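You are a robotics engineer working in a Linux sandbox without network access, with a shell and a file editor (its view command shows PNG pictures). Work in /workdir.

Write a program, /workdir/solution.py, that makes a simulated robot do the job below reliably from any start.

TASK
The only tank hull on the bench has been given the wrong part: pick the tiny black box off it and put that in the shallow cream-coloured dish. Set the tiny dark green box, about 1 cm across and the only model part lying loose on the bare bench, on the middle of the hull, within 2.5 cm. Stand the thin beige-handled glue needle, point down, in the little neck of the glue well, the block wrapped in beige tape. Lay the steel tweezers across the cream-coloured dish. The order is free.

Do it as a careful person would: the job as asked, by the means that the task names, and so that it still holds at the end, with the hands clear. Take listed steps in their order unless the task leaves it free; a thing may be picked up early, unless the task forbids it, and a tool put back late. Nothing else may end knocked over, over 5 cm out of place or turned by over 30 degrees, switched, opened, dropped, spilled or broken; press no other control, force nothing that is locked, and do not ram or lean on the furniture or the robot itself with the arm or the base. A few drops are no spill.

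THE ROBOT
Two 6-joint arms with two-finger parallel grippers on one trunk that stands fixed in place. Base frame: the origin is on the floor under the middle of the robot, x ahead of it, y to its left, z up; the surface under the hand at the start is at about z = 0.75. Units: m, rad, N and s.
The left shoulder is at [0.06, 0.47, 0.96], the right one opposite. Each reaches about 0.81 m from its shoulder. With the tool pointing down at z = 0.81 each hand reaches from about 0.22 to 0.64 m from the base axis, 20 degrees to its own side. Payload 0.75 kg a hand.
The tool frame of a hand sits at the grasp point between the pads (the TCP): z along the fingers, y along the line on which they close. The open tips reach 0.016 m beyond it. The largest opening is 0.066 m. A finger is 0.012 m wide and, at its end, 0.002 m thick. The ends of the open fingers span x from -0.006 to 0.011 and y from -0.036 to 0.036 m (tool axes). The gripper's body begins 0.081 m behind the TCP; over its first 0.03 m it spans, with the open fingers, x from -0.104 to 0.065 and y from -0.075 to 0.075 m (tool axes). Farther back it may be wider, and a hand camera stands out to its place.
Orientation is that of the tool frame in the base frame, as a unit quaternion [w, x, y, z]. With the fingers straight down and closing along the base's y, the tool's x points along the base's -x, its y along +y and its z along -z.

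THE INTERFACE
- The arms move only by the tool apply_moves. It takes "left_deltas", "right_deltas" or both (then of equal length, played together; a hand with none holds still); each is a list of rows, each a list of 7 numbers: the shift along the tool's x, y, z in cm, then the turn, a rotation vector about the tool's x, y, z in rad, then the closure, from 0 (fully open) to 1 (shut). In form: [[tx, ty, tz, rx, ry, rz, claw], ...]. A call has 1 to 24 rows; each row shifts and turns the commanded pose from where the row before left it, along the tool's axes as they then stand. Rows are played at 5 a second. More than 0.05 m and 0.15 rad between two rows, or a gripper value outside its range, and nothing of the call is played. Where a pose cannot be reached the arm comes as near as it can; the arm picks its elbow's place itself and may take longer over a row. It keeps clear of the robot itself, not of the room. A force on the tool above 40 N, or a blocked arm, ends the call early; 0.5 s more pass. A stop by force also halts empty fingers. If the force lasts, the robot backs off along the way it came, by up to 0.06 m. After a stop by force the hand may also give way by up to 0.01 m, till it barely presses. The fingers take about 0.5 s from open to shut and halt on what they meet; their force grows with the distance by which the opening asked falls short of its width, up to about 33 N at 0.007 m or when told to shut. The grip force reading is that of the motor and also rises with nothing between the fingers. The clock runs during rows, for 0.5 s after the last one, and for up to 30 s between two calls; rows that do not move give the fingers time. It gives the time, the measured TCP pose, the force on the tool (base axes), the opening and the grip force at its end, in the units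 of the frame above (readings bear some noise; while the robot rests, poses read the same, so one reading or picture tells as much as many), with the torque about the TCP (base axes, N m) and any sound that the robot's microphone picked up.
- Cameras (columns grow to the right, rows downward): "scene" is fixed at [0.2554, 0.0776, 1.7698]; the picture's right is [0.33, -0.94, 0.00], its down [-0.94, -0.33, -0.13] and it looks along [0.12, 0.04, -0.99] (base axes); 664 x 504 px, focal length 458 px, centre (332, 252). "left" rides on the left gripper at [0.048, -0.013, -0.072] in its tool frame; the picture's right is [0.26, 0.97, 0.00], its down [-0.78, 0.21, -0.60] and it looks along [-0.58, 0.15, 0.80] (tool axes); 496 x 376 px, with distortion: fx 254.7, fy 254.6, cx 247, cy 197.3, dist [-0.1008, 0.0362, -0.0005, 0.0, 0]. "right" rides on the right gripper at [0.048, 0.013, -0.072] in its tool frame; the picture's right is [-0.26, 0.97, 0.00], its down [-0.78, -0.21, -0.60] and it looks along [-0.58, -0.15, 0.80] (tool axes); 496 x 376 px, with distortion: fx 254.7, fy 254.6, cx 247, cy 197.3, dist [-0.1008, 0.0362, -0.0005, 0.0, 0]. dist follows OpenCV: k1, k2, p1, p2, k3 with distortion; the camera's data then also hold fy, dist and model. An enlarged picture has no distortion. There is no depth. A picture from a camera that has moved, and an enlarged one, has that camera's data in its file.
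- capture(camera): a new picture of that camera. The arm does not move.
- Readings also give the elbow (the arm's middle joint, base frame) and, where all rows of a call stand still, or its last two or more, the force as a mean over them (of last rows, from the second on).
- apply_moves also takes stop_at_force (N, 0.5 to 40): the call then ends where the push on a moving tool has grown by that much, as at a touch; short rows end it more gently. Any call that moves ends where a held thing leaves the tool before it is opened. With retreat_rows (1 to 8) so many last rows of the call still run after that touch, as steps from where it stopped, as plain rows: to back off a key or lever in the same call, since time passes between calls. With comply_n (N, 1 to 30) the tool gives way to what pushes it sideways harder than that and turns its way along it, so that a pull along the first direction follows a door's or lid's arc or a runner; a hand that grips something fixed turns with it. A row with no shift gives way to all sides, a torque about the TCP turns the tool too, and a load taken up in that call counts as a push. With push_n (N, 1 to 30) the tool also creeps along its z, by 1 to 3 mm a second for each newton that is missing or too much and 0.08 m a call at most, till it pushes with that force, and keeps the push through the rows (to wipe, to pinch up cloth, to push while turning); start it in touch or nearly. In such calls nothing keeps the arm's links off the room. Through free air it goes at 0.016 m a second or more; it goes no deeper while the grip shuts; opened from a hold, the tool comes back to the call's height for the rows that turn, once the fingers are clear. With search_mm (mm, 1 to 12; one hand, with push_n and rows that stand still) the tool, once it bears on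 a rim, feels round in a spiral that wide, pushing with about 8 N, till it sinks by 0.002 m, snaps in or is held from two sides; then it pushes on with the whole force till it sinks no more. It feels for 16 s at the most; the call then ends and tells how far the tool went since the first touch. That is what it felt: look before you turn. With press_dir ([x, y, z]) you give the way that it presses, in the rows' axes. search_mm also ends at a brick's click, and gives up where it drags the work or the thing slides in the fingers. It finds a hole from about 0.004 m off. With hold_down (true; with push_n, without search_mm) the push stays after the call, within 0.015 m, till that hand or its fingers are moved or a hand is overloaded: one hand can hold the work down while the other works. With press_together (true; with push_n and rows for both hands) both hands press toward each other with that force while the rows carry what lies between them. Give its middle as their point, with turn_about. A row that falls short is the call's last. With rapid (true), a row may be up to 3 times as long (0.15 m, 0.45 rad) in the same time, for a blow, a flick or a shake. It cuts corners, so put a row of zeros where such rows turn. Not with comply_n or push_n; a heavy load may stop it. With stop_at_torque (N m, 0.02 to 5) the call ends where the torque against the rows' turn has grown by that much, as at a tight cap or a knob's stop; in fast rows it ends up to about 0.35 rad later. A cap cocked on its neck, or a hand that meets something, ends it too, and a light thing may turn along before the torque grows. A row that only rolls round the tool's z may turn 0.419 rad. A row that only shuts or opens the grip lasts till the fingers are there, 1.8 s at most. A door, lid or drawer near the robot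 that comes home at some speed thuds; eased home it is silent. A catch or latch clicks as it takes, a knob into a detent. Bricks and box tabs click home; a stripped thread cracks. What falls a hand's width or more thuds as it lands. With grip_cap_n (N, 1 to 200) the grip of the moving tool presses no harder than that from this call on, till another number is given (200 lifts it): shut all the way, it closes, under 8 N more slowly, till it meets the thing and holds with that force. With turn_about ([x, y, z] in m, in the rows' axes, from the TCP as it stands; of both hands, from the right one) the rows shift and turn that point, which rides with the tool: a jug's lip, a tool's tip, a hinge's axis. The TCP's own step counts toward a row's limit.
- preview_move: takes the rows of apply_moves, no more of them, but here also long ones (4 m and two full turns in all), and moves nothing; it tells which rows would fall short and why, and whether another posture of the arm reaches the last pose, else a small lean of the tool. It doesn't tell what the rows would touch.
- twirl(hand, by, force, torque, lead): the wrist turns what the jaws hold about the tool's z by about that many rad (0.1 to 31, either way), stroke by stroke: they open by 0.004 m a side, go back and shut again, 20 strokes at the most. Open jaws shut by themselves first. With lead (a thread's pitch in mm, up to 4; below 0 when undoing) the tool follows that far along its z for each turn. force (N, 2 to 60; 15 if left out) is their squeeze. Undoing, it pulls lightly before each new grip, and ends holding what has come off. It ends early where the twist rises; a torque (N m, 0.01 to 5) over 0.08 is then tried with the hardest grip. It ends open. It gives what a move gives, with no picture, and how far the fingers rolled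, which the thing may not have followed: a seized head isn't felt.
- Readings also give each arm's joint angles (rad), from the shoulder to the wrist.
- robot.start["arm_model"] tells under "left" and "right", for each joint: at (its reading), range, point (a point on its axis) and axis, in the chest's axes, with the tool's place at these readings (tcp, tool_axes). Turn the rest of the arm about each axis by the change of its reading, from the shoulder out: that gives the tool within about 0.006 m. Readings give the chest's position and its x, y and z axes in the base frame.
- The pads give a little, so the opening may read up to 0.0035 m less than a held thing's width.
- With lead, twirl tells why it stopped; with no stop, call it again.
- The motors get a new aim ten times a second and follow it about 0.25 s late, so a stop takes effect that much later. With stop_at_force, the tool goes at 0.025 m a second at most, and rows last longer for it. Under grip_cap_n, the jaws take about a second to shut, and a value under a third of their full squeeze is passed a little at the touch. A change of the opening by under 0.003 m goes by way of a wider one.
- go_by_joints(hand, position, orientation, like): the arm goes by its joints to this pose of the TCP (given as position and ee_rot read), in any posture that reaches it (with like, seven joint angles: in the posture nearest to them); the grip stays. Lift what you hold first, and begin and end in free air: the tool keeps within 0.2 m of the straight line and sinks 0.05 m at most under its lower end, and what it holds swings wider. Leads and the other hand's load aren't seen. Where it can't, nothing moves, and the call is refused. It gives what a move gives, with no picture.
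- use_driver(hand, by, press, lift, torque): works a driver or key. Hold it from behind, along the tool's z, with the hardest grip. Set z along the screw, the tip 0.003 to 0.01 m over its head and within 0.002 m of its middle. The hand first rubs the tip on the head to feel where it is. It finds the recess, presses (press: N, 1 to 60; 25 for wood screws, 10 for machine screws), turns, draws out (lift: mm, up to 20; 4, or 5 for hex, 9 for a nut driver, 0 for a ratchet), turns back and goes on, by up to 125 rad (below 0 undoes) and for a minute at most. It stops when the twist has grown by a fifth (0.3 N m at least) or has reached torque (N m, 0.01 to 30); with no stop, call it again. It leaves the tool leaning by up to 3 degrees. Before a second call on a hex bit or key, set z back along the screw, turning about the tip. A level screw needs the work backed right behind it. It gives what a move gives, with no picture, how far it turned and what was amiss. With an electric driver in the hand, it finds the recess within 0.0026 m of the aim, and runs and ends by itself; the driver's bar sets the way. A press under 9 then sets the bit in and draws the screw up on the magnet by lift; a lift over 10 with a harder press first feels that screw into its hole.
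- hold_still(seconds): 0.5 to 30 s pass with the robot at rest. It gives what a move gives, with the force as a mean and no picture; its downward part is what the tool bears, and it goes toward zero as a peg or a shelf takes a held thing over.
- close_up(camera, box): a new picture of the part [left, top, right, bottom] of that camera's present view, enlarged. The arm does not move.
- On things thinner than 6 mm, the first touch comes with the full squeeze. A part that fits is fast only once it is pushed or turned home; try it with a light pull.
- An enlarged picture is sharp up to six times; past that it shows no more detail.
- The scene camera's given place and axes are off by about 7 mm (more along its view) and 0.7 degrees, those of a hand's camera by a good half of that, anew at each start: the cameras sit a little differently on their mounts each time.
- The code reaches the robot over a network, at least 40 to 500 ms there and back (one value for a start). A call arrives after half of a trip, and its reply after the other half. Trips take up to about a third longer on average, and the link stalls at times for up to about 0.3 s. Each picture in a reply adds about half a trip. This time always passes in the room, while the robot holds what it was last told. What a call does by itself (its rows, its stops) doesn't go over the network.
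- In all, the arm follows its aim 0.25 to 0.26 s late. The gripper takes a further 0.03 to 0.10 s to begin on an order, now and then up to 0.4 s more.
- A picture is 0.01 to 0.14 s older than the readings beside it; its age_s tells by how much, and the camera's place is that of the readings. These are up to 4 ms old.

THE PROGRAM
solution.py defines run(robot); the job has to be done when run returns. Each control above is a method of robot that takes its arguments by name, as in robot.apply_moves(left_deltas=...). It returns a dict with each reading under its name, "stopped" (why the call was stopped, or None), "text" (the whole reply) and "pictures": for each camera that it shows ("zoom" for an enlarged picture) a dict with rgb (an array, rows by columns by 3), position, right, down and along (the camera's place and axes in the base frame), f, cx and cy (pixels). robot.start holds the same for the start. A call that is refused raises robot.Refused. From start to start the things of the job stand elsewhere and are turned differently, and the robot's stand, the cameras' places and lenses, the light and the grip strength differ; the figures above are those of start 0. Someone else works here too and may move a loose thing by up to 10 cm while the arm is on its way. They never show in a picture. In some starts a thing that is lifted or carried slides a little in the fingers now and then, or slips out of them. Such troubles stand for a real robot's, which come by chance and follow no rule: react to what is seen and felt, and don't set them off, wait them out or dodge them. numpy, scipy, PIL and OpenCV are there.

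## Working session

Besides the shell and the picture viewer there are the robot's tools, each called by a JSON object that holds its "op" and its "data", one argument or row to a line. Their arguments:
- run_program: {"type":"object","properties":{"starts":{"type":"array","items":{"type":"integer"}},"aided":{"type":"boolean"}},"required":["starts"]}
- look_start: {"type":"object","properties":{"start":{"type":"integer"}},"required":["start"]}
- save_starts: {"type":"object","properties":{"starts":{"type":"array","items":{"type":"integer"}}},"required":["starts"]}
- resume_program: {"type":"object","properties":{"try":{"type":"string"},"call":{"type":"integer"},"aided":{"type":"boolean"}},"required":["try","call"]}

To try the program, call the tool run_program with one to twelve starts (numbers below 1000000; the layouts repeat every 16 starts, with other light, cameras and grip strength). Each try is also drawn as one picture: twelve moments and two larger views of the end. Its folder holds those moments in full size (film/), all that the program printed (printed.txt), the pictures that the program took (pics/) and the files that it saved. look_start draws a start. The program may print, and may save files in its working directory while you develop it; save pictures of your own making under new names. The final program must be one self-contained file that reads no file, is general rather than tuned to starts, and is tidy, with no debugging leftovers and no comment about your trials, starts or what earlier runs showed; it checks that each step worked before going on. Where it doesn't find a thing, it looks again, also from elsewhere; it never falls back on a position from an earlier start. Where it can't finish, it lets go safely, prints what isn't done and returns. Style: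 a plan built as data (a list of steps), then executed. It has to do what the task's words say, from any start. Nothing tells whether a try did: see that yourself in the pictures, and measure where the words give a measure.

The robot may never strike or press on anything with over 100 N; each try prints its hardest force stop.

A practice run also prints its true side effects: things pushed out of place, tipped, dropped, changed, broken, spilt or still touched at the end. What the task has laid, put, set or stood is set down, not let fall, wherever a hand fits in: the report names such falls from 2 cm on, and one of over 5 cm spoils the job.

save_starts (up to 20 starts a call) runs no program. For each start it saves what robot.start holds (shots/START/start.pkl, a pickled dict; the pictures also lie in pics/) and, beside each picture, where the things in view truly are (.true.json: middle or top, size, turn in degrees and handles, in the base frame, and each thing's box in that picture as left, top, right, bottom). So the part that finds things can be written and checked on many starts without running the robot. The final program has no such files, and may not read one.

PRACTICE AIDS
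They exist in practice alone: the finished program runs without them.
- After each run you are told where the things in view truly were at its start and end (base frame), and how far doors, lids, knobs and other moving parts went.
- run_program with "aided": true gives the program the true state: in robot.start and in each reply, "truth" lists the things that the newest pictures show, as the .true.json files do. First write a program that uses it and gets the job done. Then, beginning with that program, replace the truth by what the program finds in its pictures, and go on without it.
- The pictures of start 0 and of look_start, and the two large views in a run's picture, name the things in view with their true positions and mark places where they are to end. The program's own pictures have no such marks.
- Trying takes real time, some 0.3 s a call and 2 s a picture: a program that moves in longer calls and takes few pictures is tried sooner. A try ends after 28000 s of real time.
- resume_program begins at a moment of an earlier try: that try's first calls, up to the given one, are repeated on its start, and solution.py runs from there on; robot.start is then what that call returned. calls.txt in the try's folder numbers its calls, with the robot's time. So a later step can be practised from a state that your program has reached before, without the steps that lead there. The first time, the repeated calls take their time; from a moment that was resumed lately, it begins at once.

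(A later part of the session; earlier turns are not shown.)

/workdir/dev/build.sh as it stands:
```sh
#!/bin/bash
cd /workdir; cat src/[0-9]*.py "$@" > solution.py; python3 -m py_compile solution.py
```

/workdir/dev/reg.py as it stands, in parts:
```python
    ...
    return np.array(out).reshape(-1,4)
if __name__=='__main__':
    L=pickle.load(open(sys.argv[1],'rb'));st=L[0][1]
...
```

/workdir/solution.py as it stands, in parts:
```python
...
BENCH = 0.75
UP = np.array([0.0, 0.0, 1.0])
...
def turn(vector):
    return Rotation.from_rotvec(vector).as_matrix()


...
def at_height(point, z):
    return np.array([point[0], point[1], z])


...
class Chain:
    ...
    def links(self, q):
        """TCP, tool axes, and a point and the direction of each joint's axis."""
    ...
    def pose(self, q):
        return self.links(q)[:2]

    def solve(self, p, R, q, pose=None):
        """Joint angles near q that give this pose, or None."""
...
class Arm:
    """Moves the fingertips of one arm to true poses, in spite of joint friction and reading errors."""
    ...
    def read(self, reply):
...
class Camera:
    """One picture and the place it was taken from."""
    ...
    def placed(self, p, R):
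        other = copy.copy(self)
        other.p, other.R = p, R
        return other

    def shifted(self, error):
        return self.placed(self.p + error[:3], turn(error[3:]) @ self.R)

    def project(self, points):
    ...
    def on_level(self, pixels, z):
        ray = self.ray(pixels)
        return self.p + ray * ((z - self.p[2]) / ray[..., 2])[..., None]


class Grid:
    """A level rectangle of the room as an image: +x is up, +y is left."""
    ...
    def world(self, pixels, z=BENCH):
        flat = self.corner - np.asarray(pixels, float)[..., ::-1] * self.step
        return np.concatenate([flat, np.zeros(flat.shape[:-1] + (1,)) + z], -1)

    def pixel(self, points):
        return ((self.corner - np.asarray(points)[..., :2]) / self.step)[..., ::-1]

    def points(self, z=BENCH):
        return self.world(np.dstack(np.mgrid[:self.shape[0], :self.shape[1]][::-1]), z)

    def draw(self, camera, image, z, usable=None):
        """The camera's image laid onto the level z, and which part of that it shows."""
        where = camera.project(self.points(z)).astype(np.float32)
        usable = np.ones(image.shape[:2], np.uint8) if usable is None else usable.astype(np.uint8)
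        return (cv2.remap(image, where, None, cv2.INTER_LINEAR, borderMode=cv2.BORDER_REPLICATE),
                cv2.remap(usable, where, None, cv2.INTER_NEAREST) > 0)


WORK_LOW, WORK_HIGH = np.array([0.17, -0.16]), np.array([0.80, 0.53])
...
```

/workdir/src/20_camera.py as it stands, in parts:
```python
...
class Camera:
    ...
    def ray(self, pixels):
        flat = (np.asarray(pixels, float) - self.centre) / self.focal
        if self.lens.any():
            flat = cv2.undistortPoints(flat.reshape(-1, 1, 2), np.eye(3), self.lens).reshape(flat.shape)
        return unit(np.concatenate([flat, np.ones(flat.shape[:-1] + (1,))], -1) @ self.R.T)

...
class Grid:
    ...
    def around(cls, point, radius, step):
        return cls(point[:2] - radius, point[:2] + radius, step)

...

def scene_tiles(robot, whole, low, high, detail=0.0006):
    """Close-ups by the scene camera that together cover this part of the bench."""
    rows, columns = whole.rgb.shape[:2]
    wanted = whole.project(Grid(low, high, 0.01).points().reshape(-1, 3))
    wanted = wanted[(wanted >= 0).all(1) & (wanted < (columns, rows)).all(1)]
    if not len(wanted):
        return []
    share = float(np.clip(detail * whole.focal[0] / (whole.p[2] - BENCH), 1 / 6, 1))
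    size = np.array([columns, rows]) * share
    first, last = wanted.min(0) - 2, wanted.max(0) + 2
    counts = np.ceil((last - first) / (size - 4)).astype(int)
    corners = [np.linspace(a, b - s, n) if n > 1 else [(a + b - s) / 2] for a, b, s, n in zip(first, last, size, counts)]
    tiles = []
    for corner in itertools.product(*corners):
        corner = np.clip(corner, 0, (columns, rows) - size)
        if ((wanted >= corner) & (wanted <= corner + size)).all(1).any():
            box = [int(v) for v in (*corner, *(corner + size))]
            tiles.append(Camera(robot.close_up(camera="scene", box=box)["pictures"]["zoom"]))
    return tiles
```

```bash
cd /workdir; cat > src/30_sheet.py <<'E'
def blur(image, sigma):
    return cv2.GaussianBlur(image, (0, 0), sigma)


def disc(radius):
    return cv2.getStructuringElement(cv2.MORPH_ELLIPSE, (2 * int(round(radius)) + 1,) * 2)


def grow(mask, radius):
    return cv2.dilate(mask.astype(np.uint8), disc(radius)) > 0


def shrink(mask, radius):
    return cv2.erode(mask.astype(np.uint8), disc(radius)) > 0


def tones(rgb):
    """Lightness, yellowness and redness, as logarithms so that exposure and cast only shift them."""
    r, g, b = np.moveaxis(np.log(rgb.astype(np.float32) + 4), -1, 0)
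    return np.dstack([(r + g + b) / 3, (r + g) / 2 - b, r - g])


def bench_tone(pixels):
    """The tone of the bare bench: the bulk of the light pixels that are least yellow."""
    pixels = pixels[pixels[:, 0] > np.percentile(pixels[:, 0], 90) - 0.45]
    return np.median(pixels[pixels[:, 1] < np.percentile(pixels[:, 1], 15) + 0.06], axis=0)


class Sheet:
    """Pictures laid onto one level and seen from above; the bare bench has tone zero."""

    def __init__(self, grid, z, cameras, usable=None):
        self.grid, self.z, self.eye = grid, z, cameras[0].p
        self.tone = np.zeros(grid.shape + (3,), np.float32)
        self.seen = np.zeros(grid.shape, bool)
        images = [tones(camera.rgb) for camera in cameras]
        bare = bench_tone(np.concatenate([image[::3, ::3].reshape(-1, 3) for image in images]))
        for camera, image in zip(cameras, images):
            fineness = grid.step * camera.focal[0] / np.linalg.norm(camera.p - grid.world(np.array(grid.shape[::-1]) / 2, z))
            if fineness > 1.3:
                image = blur(image, 0.45 * fineness)
            drawn, seen = grid.draw(camera, image - bare, z, usable)
            self.tone[seen] = drawn[seen]
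            self.seen |= seen
        self.light, self.yellow, self.red = (np.ascontiguousarray(self.tone[..., k]) for k in range(3))

    def px(self, length):
        return length / self.grid.step

    def lifted(self, point, z):
        """Where a point drawn on this sheet lies if it is really at height z."""
        point = at_height(point, self.z)
        return point + (self.eye - point) * (z - self.z) / (self.eye[2] - self.z)

    def sample(self, image, points):
        where = self.grid.pixel(points).astype(np.float32)
        flat = where.reshape(-1, where.shape[-2], 2)
        return cv2.remap(image, flat, None, cv2.INTER_LINEAR, borderMode=cv2.BORDER_REPLICATE).reshape(where.shape[:-1])


E
cat > src/40_calib.py <<'E'
# ---------------------------------------------------------------- calibration

MARK_GRID = Grid(WORK_LOW, WORK_HIGH, 0.001)
MARK_WEIGHTS = np.float32([1.0, 2.5, 2.5])


def landmarks(sheet, most=260):
    """Pixels of the bench's map with enough pattern round them to be found again."""
    pattern = sheet.tone * MARK_WEIGHTS
    strength = sum(cv2.cornerMinEigenVal(blur(pattern[..., k], 0.8), 9, 3) for k in range(3))
    strength[~shrink(sheet.seen, 25) | grow(blur(sheet.light, 1) > 0.12, 6)] = 0
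    strength[:25] = strength[-25:] = strength[:, :25] = strength[:, -25:] = 0
    peaks = np.argwhere((strength == cv2.dilate(strength, disc(7))) & (strength > 1.5e-5))[:, ::-1]
    clutter = blur((sheet.light < -0.45).astype(np.float32), 15)[peaks[:, 1], peaks[:, 0]]
    worth = np.minimum(strength[peaks[:, 1], peaks[:, 0]], 2e-4) * np.exp(-12 * clutter)
    return peaks[np.argsort(-worth)[:most]]


def rough_shift(chart, view):
    """How far a hand picture has to slide over the map to fit it as a whole."""
    def small(sheet):
        pattern = np.clip(sheet.tone, -1.0, [0.0, 1.0, 1.0]).astype(np.float32) * MARK_WEIGHTS
        return cv2.resize(pattern, None, fx=0.25, fy=0.25, interpolation=cv2.INTER_AREA)

    reach = 20
    near = view.seen & (np.linalg.norm(view.grid.points() - view.eye, axis=-1) < 1.5 * (view.eye[2] - BENCH))
    weight = cv2.resize(near.astype(np.float32), None, fx=0.25, fy=0.25, interpolation=cv2.INTER_AREA)
    padded = cv2.copyMakeBorder(small(chart), *[reach] * 4, cv2.BORDER_CONSTANT, value=0)
    fit = np.nan_to_num(cv2.matchTemplate(padded, small(view), cv2.TM_CCOEFF_NORMED, mask=weight), posinf=0)
    column, row = cv2.minMaxLoc(fit)[3]
    return -0.004 * np.array([row - reach, column - reach, 0.0])


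def find_marks(chart, marks, camera, usable, reach, half=8):
    """Which landmarks this hand picture shows, and at which pixels."""
    view = Sheet(MARK_GRID, BENCH, [camera], usable)
    wanted, shown = chart.tone * MARK_WEIGHTS, view.tone * MARK_WEIGHTS
    whole = cv2.erode(view.seen.astype(np.uint8), np.ones((2 * half + 1,) * 2, np.uint8)) > 0
    near = np.linalg.norm(MARK_GRID.world(marks) - camera.p, axis=1) < 2.2 * (camera.p[2] - BENCH)
    found, places = [], []
    for index in np.flatnonzero(near & whole[marks[:, 1], marks[:, 0]]):
        u, v = marks[index]
        span = half + reach
        fit = cv2.matchTemplate(shown[v - span:v + span + 1, u - span:u + span + 1],
                                wanted[v - half:v + half + 1, u - half:u + half + 1], cv2.TM_CCOEFF_NORMED)
        fit[~whole[v - reach:v + reach + 1, u - reach:u + reach + 1]] = -1
        _, best, _, (x, y) = cv2.minMaxLoc(fit)
        if best > 0.7 and 0 < x < 2 * reach and 0 < y < 2 * reach and fit[y - 1:y + 2, x - 1:x + 2].min() > -1:
            fine = [0.5 * (a - b) / (a - 2 * best + b - 1e-9) for a, b in (fit[y, [x - 1, x + 1]], fit[[y - 1, y + 1], x])]
            found.append(index)
            places.append((u + x - reach + fine[0], v + y - reach + fine[1]))
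    return np.array(found, int), camera.project(MARK_GRID.world(np.reshape(places, (-1, 2))))


def adjust(misses, spreads, values, heights, owners, tolerances):
    """Robust least squares over the camera errors (`values`) and the landmarks' heights."""
    count, rows = len(values), np.arange(2 * len(owners))
    for tolerance in tolerances:
        miss = misses(values, heights)
        J = np.zeros((len(rows), count + len(heights)))
        for k, step in enumerate(np.diag(spreads) * 1e-3):
            J[:, k] = (misses(values + step, heights) - miss).ravel() / step[k]
        J[rows, count + np.repeat(owners, 2)] = (misses(values, heights + 1e-5) - miss).ravel() / 1e-5
        weight = np.repeat(4 / (1 + (miss ** 2).sum(1) / tolerance ** 2) ** 1.5, 2)
        prior = np.r_[1 / spreads ** 2, 2 / ((0.0005 * tolerance) ** 2 + heights ** 2)]
        step = np.linalg.solve(J.T @ (J * weight[:, None]) + np.diag(prior),
                               -J.T @ (weight * miss.ravel()) - prior * np.r_[values, heights])
        values, heights = values + step[:count], heights + step[count:]
    return values, heights


E
cat > dev/an5.py <<'E'
import pickle,sys,numpy as np,time,os
sys.path.insert(0,'/workdir')
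from solution import *
np.set_printoptions(linewidth=200,suppress=True,precision=2)
def cam(d):
    c=Camera.__new__(Camera);c.__dict__=dict(d);return c
def moments(chain,q):
    p,R,pts,ax=chain.links(q)
    coms=[((pts[1]+pts[2])/2,0.8,1),((pts[2]+pts[4])/2,0.9,2),(p+R@[-0.02,0,-0.11],0.9,5)]
    return np.array([sum(m*9.81*ax[j]@np.cross(c-pts[j],-UP) for c,m,last in coms if last>=j) for j in range(6)])
def load(f):
    st,LOG=pickle.load(open(f,'rb'));L=Arm(Thing(start=st),'left');V=[]
    for i,r,p in LOG['views']:
        L.read(r);V.append(Thing(i=i,cam=Camera(p),q=L.q.copy(),m=moments(L.chain,L.q),pose=L.chain.pose(L.q)))
    return st,LOG,L,V
def hand(L,v,x,mode):
    dq=x[:6]+x[18:24]*v.m+x[24:30]*np.tanh(v.m/np.array([1,1,1,.1,.1,.1]))
    p,R=L.chain.pose(v.q+dq);p0,R0=v.pose
    return v.cam.placed(p+R@(R0.T@(v.cam.p-p0)+x[6:9]),R@turn(x[9:12])@R0.T@v.cam.R)
BASE=np.r_[[.04]*6,[.004]*3,[.007]*3,[.005,.005,.01],[.01]*3]
MODES={'off':np.r_[BASE,[1e-7]*12],'sag':np.r_[BASE,[1e-7,.01,.01,.03,.03,.03],[1e-7]*6],'both':np.r_[BASE,[1e-7,.01,.01,.03,.03,.03],[1e-7]*3,[.02]*3]}
if __name__=='__main__':
  for f in sys.argv[1:]:
    t=time.time();st,LOG,L,V=load(f)
    whole=cam(LOG['whole']);chart=Sheet(MARK_GRID,BENCH,[cam(d) for d in LOG['tiles']])
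    marks=landmarks(chart);px=whole.project(MARK_GRID.world(marks))
    usable=~grow(np.max([v.cam.rgb.max(2) for v in V],0)<95,3)
    def fit(x,h,sp,tol,use):
        owners=np.concatenate([v.idx for v in use])
        def misses(x,h):
            X=whole.shifted(x[12:18]).on_level(px,BENCH+h)
            return np.concatenate([hand(L,v,x,0).project(X[v.idx])-v.u for v in use])
        x,h=adjust(misses,sp,x,h,owners,tol);return x,h,np.linalg.norm(misses(x,h),axis=1)
    for v in V:
        s=rough_shift(chart,Sheet(MARK_GRID,BENCH,[v.cam],usable));v.s=s
        v.idx,v.u=find_marks(chart,marks,v.cam.placed(v.cam.p+s,v.cam.R),usable,14)
    x,h,e=fit(np.zeros(30),np.zeros(len(marks)),MODES['both'],[40,20,10,5,3,2,1.5],V)
    print(f,len(LOG['tiles']),len(marks),'round1',len(e),(e<1.5).sum(),round(time.time()-t))
    chart=Sheet(MARK_GRID,BENCH,[cam(d).shifted(x[12:18]) for d in LOG['tiles']]);marks=landmarks(chart);px=whole.shifted(x[12:18]).project(MARK_GRID.world(marks))
    for v in V: v.idx,v.u=find_marks(chart,marks,hand(L,v,x,0),usable,8)
    for m in MODES:
        y,h,e=fit(x*(MODES[m]>1e-6),np.zeros(len(marks)),MODES[m],[5,3,2,1.5,1,1,1,1],V)
        print(m,len(e),(e<1).sum(),np.median(e).round(2),'dq',np.degrees(y[:6]),'cam',y[6:9]*1e3,np.degrees(y[9:12]),'sc',y[12:15]*1e3,np.degrees(y[15:18]),'sag',y[19:24]*1e3,'play',y[27:]*1e3)
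    print([len(v.idx) for v in V],np.percentile(h*1e3,[5,25,50,75,95]),round(time.time()-t))
    im=np.clip(np.exp(chart.light)*200,0,255).astype(np.uint8);im=cv2.cvtColor(im,8)
    for (u,v_),hh in zip(marks,h):cv2.circle(im,(int(u),int(v_)),2,(0,200,0) if abs(hh)<.001 else (0,0,255),-1)
    cv2.imwrite('v/m%s.png'%f.split('start')[1].split('/')[0],im)
    pickle.dump((y,h,px,[(v.idx,v.u) for v in V]),open(f.replace('log','fit'),'wb'))
E
dev/build.sh dev/x2.py; export OMP_NUM_THREADS=1 OPENBLAS_NUM_THREADS=1; python3 dev/an5.py runs/006_start{0,2,6,12}/log.pkl
```

```text
runs/006_start0/log.pkl 9 260 round1 471 355 5
off 473 353 0.4 dq [ 0.89 -0.04  0.05 -1.93 -1.13  1.58] cam [-1.14 -5.35  1.35] [0.26 0.12 0.02] sc [ -3.     2.8  -14.01] [ 0.75 -0.43  0.2 ] sag [-0. -0.  0. -0.  0.] play [ 0. -0.  0.]
sag 473 358 0.39 dq [ 0.99 -0.02 -0.35 -1.94 -1.13  1.56] cam [-1.18 -5.25  1.26] [0.28 0.12 0.  ] sc [ -1.77   2.67 -13.85] [ 0.75 -0.31  0.1 ] sag [-0.06  2.13  1.57 -3.07  1.65] play [-0. -0.  0.]
both 473 356 0.39 dq [ 0.98 -0.03 -0.17 -1.94 -1.12  1.54] cam [-1.15 -5.2   1.33] [ 0.29  0.11 -0.  ] sc [ -1.71   2.35 -14.11] [ 0.78 -0.31  0.11] sag [-0.05  1.29  2.64 -0.29  0.27] play [-0.14 -0.54  0.23]
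[2, 12, 44, 45, 32, 43, 38, 48, 49, 16, 0, 1, 40, 6, 22, 37, 38] [-0.12  0.    0.    0.    0.34] 9
runs/006_start2/log.pkl 4 260 round1 458 307 5
off 539 381 0.5 dq [-0.24  0.07 -0.41  0.93 -3.92 -1.94] cam [-0.42  0.91 -0.13] [-0.11 -0.19  0.03] sc [ 11.26 -10.23  13.37] [0.67 0.14 0.29] sag [-0. -0.  0. -0. -0.] play [ 0. -0. -0.]
sag 539 389 0.44 dq [-0.26 -0.03 -0.74  0.91 -3.86 -1.92] cam [-0.59  1.11  0.81] [-0.07 -0.22  0.03] sc [ 11.57 -10.63  12.23] [0.74 0.19 0.31] sag [ -0.16   2.01   6.16  -1.08 -14.14] play [ 0. -0. -0.]
both 539 385 0.44 dq [-0.25  0.   -0.53  0.91 -3.87 -1.91] cam [-0.5   1.16  0.65] [-0.06 -0.22  0.04] sc [ 11.72 -10.66  12.54] [0.73 0.19 0.3 ] sag [-0.22  0.95  3.93  1.04  0.36] play [ 0.34 -0.44 -1.37]
[11, 2, 40, 40, 30, 54, 50, 63, 58, 14, 0, 0, 34, 5, 45, 49, 44] [-0.11  0.    0.    0.    1.36] 9
runs/006_start6/log.pkl 6 260 round1 449 336 5
off 477 385 0.33 dq [-0.22 -0.38  0.61  0.93  0.28 -1.53] cam [-0.86  3.25  1.  ] [-0.35 -0.28  0.03] sc [-9.93  3.66  8.92] [-0.19  0.    0.67] sag [ 0. -0. -0. -0. -0.] play [-0. -0. -0.]
sag 477 382 0.3 dq [-0.17 -0.22  1.12  0.95  0.23 -1.57] cam [-0.58  3.12 -0.48] [-0.38 -0.27  0.03] sc [-9.02  2.33 10.48] [-0.11  0.1   0.61] sag [ 0.16 -2.58 -5.54 -3.17 -9.48] play [ 0. -0. -0.]
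both 477 382 0.3 dq [-0.18 -0.21  1.2   0.95  0.22 -1.57] cam [-0.56  3.16 -0.53] [-0.37 -0.26  0.04] sc [-9.12  2.38 10.54] [-0.11  0.09  0.62] sag [ 0.13 -2.95 -6.75 -2.39 -0.69] play [ 0.23 -0.17 -0.87]
[1, 9, 47, 42, 30, 48, 35, 43, 46, 19, 0, 0, 42, 7, 21, 44, 43] [-0.13  0.    0.    0.    0.18] 9
runs/006_start12/log.pkl 9 260 round1 572 412 5
off 549 409 0.44 dq [ 0.92  0.35 -0.64 -2.96 -0.23 -0.09] cam [ 1.92  2.21 -2.27] [-0.15 -0.18  0.04] sc [ 2.76  3.21 -6.81] [ 0.32 -0.48 -0.67] sag [-0.  0.  0.  0.  0.] play [ 0. -0.  0.]
sag 549 416 0.43 dq [ 0.89  0.06 -1.48 -2.99 -0.17 -0.03] cam [ 1.54  2.27 -0.65] [-0.13 -0.2   0.04] sc [ 1.51  4.14 -8.26] [ 0.35 -0.56 -0.59] sag [ 0.04  4.59  6.9   1.69 25.6 ] play [-0. -0.  0.]
both 549 418 0.42 dq [ 0.88  0.09 -1.29 -2.99 -0.13 -0.07] cam [ 1.55  2.32 -0.6 ] [-0.11 -0.21  0.01] sc [ 1.67  3.94 -8.77] [ 0.37 -0.55 -0.6 ] sag [ 0.03  3.49 10.96  5.29 -0.26] play [-0.67 -0.71  3.17]
[9, 15, 51, 46, 29, 49, 49, 49, 50, 15, 0, 2, 48, 20, 27, 50, 40] [-0.11  0.    0.    0.    2.12] 9
```

```bash
cd /workdir; python3 - <<'E'
import cv2,numpy as np
cv2.imwrite('v/a.png',np.hstack([cv2.imread('v/m%d.png'%s) for s in(2,12)]))
E
```

```text
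(no output)
```

View /workdir/v/a.png

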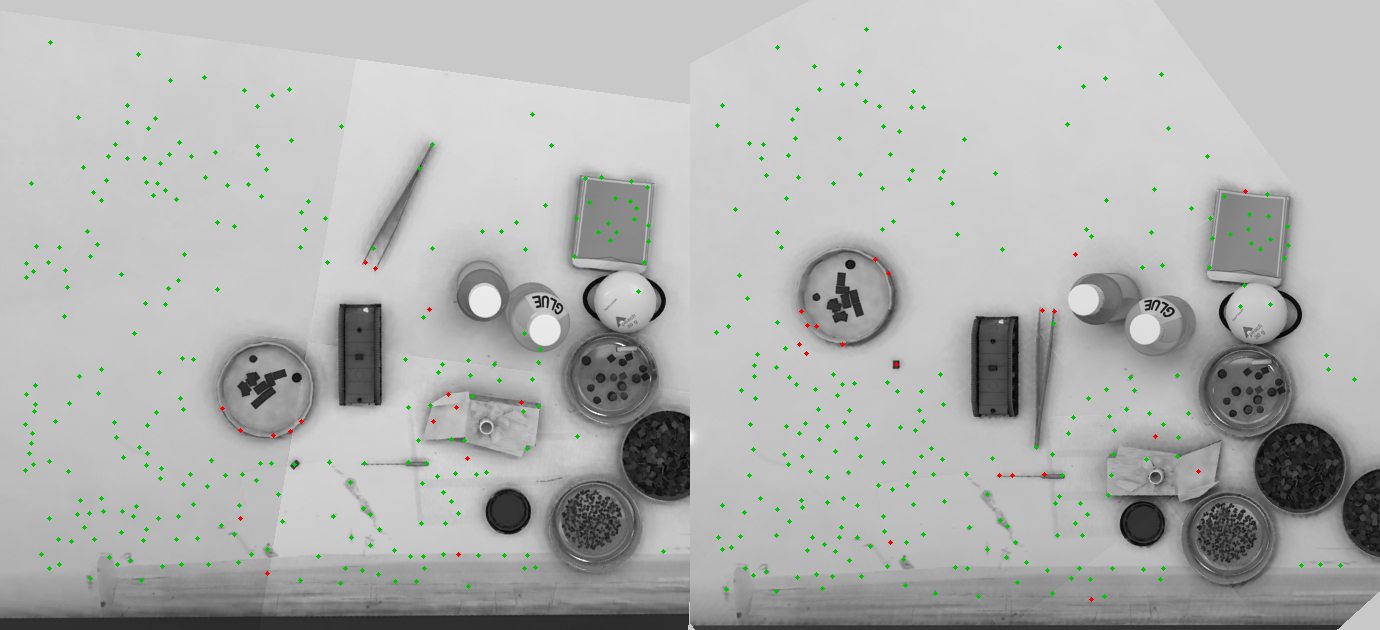

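```bash
cd /workdir; python3 - <<'E'
s=open('src/20_camera.py').read()
s=s.replace('''            tiles.append(Camera(robot.close_up(camera="scene", box=box)["pictures"]["zoom"]))
''','''            tiles.append(expose_like(Camera(robot.close_up(camera="scene", box=box)["pictures"]["zoom"]), whole))
''')
s=s.replace('''def scene_tiles''','''def expose_like(tile, whole):
    """Undo the exposure that a close-up chose for itself."""
    pixels = np.dstack(np.mgrid[4:tile.rgb.shape[0]:8, 4:tile.rgb.shape[1]:8][::-1])
    there = whole.project(tile.p + tile.ray(pixels)).astype(np.float32)
    ratio = (cv2.remap(whole.rgb, there, None, cv2.INTER_LINEAR) + 1.0) / (tile.rgb[4::8, 4::8] + 1.0)
    tile.rgb = tile.rgb * np.median(ratio, axis=(0, 1)).astype(np.float32)
    return tile


def scene_tiles''')
open('src/20_camera.py','w').write(s)
s=open('src/40_calib.py').read()
a=s.index('def landmarks');b=s.index('def rough_shift')
s=s[:a]+'''def landmarks(sheet):
    """Pixels of the bench's map with enough pattern round them to be found again."""
    pattern = sheet.tone * MARK_WEIGHTS
    strength = sum(cv2.cornerMinEigenVal(blur(pattern[..., k], 0.8), 9, 3) for k in range(3))
    grain = np.median(strength[sheet.seen])
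    busy = blur((sheet.light < -0.3).astype(np.float32), 30) > 0.5
    strength[~shrink(sheet.seen, 12) | busy] = 0
    strength[:25] = strength[-25:] = strength[:, :25] = strength[:, -25:] = 0
    peaks = np.argwhere((strength == cv2.dilate(strength, disc(6))) & (strength > 2.5 * grain))[:, ::-1]
    return peaks[np.argsort(-strength[peaks[:, 1], peaks[:, 0]])[:450]]


'''+s[b:]
s=s.replace('''        miss = misses(values, heights)
        J =''','''        if tolerance <= 3:
            levels = np.arange(0, 0.042, 0.001)
            costs = [np.bincount(owners, np.log1p((misses(values, np.full(len(heights), level)) ** 2).sum(1) / tolerance ** 2),
                                 len(heights)) + (level > 0) for level in levels]
            heights = levels[np.argmin(costs, axis=0)] * (np.bincount(owners, minlength=len(heights)) > 1)
        miss = misses(values, heights)
        J =''')
open('src/40_calib.py','w').write(s)
s=open('dev/an5.py').read()
s=s.replace("[cam(d) for d in LOG['tiles']]","[expose_like(cam(d),whole) for d in LOG['tiles']]").replace("[cam(d).shifted(x[12:18]) for d in","[expose_like(cam(d),whole).shifted(x[12:18]) for d in")
s=s.replace("    im=np.clip","""    T={t['name']:t for t in LOG['truth']};g=[t for t in LOG['truth'] if t['name']=='stowage box' and t['centre'][2]<.755]
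    if g:
        sh=Sheet(Grid.around(np.array(g[0]['centre']),.012,.00025),.7525,[expose_like(cam(d),whole).shifted(y[12:18]) for d in LOG['tiles']]);w=sh.light<-.7
        print('green err',(sh.grid.points()[w].mean(0)-g[0]['centre'])[:2]*1e3)
    im=np.clip""")
open('dev/an5.py','w').write(s)
E
dev/build.sh dev/x2.py; export OMP_NUM_THREADS=1 OPENBLAS_NUM_THREADS=1; python3 dev/an5.py runs/006_start{0,2,6,12}/log.pkl;python3 - <<'E'
import cv2,numpy as np
cv2.imwrite('/workdir/v/a.png',np.hstack([cv2.imread('/workdir/v/m%d.png'%s) for s in(2,12)]))
E
```

```text
runs/006_start0/log.pkl 9 193 round1 916 655 6
off 879 623 0.57 dq [ 0.89 -0.02  0.07 -1.91 -1.16  1.57] cam [-1.09 -5.18  1.24] [0.3  0.12 0.02] sc [ -3.65   4.14 -13.85] [ 0.66 -0.46  0.2 ] sag [-0.  0.  0. -0. -0.] play [ 0. -0. -0.]
sag 879 625 0.55 dq [ 0.97 -0.12 -0.33 -1.9  -1.18  1.56] cam [-1.14 -5.05  1.47] [0.32 0.11 0.01] sc [ -2.87   4.42 -14.32] [ 0.65 -0.37  0.12] sag [  0.08   2.28   2.17  -2.31 -16.95] play [-0. -0. -0.]
both 879 624 0.53 dq [ 0.96 -0.13 -0.17 -1.91 -1.16  1.53] cam [-1.12 -5.01  1.62] [0.33 0.09 0.  ] sc [ -2.73   4.15 -14.69] [ 0.68 -0.37  0.12] sag [0.11 1.58 3.96 1.11 0.5 ] play [-0.22 -0.7  -1.96]
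[30, 42, 90, 67, 62, 65, 77, 67, 97, 32, 3, 0, 60, 12, 54, 66, 55] [-0.16 -0.03  0.    1.98 11.6 ] 14
green err [ 2.62 -1.37]
runs/006_start2/log.pkl 4 200 round1 939 572 6
off 962 632 0.66 dq [-0.25  0.05 -0.4   0.94 -3.94 -1.94] cam [-0.29  0.64 -0.5 ] [-0.17 -0.18  0.06] sc [10.11 -9.35 16.04] [0.61 0.03 0.28] sag [-0. -0.  0. -0. -0.] play [ 0. -0. -0.]
sag 962 645 0.63 dq [-0.32 -0.15 -1.06  0.93 -3.88 -1.92] cam [-0.5   0.85  1.1 ] [-0.14 -0.24  0.06] sc [ 8.73 -9.08 14.09] [ 0.69 -0.01  0.36] sag [-0.05  3.9   7.94 -1.56  7.86] play [0. 0. 0.]
both 962 646 0.62 dq [-0.32 -0.17 -1.18  0.93 -3.89 -1.92] cam [-0.53  0.84  1.12] [-0.14 -0.24  0.05] sc [ 8.66 -9.06 14.05] [ 0.69 -0.01  0.36] sag [-0.05  4.53  6.88 -3.62  0.05] play [0.21 0.39 1.09]
[37, 3, 74, 74, 49, 67, 92, 104, 99, 34, 0, 0, 66, 9, 89, 84, 81] [-0.16 -0.02  0.    2.68 10.77] 14
runs/006_start6/log.pkl 6 218 round1 1003 635 7
off 1016 637 0.61 dq [-0.05 -0.29  0.56  0.96  0.3  -1.54] cam [-0.75  3.4   1.11] [-0.32 -0.31  0.04] sc [-7.24  6.64  9.03] [-0.37  0.21  0.49] sag [ 0. -0. -0. -0. -0.] play [-0. -0. -0.]
sag 1016 631 0.6 dq [-0.06 -0.37  0.99  0.99  0.21 -1.58] cam [-0.52  3.42  0.09] [-0.33 -0.31  0.05] sc [-6.83  6.88  8.98] [-0.36  0.26  0.46] sag [ 0.42 -1.58 -3.39 -3.09 -8.85] play [ 0. -0. -0.]
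both 1016 633 0.6 dq [-0.06 -0.36  1.03  0.99  0.2  -1.57] cam [-0.52  3.44  0.08] [-0.33 -0.31  0.05] sc [-6.91  6.96  8.94] [-0.37  0.25  0.46] sag [ 0.4  -1.75 -4.28 -2.66 -1.69] play [ 0.17 -0.11 -0.72]
[36, 38, 97, 73, 57, 69, 86, 72, 86, 53, 0, 1, 77, 56, 62, 79, 74] [-0.22 -0.02  0.    0.15  8.14] 16
green err [-6.84 -1.49]
runs/006_start12/log.pkl 9 220 round1 959 646 7
off 955 660 0.54 dq [ 0.97  0.34 -0.62 -2.93 -0.25 -0.03] cam [ 1.88  2.61 -2.14] [-0.07 -0.18  0.08] sc [ 2.08  4.33 -6.5 ] [ 0.24 -0.49 -0.69] sag [-0.  0.  0.  0.  0.] play [0. 0. 0.]
sag 955 675 0.53 dq [ 0.99 -0.09 -1.58 -2.94 -0.21  0.03] cam [ 1.38  2.76 -0.12] [-0.05 -0.21  0.1 ] sc [  0.8    5.93 -10.12] [ 0.24 -0.51 -0.68] sag [ 0.31  5.47  7.9   1.95 25.97] play [-0. -0.  0.]
both 955 673 0.51 dq [ 0.95 -0.01 -1.38 -2.95 -0.15 -0.05] cam [ 1.44  2.74 -0.21] [-0.05 -0.22  0.05] sc [ 0.78  5.66 -9.85] [ 0.27 -0.53 -0.65] sag [ 0.26  4.14 13.95  5.9  -1.34] play [-1.12 -0.76  2.66]
[31, 30, 85, 73, 53, 78, 89, 77, 76, 32, 2, 3, 77, 48, 59, 79, 63] [-0.17 -0.02  0.    0.12  8.08] 15
```

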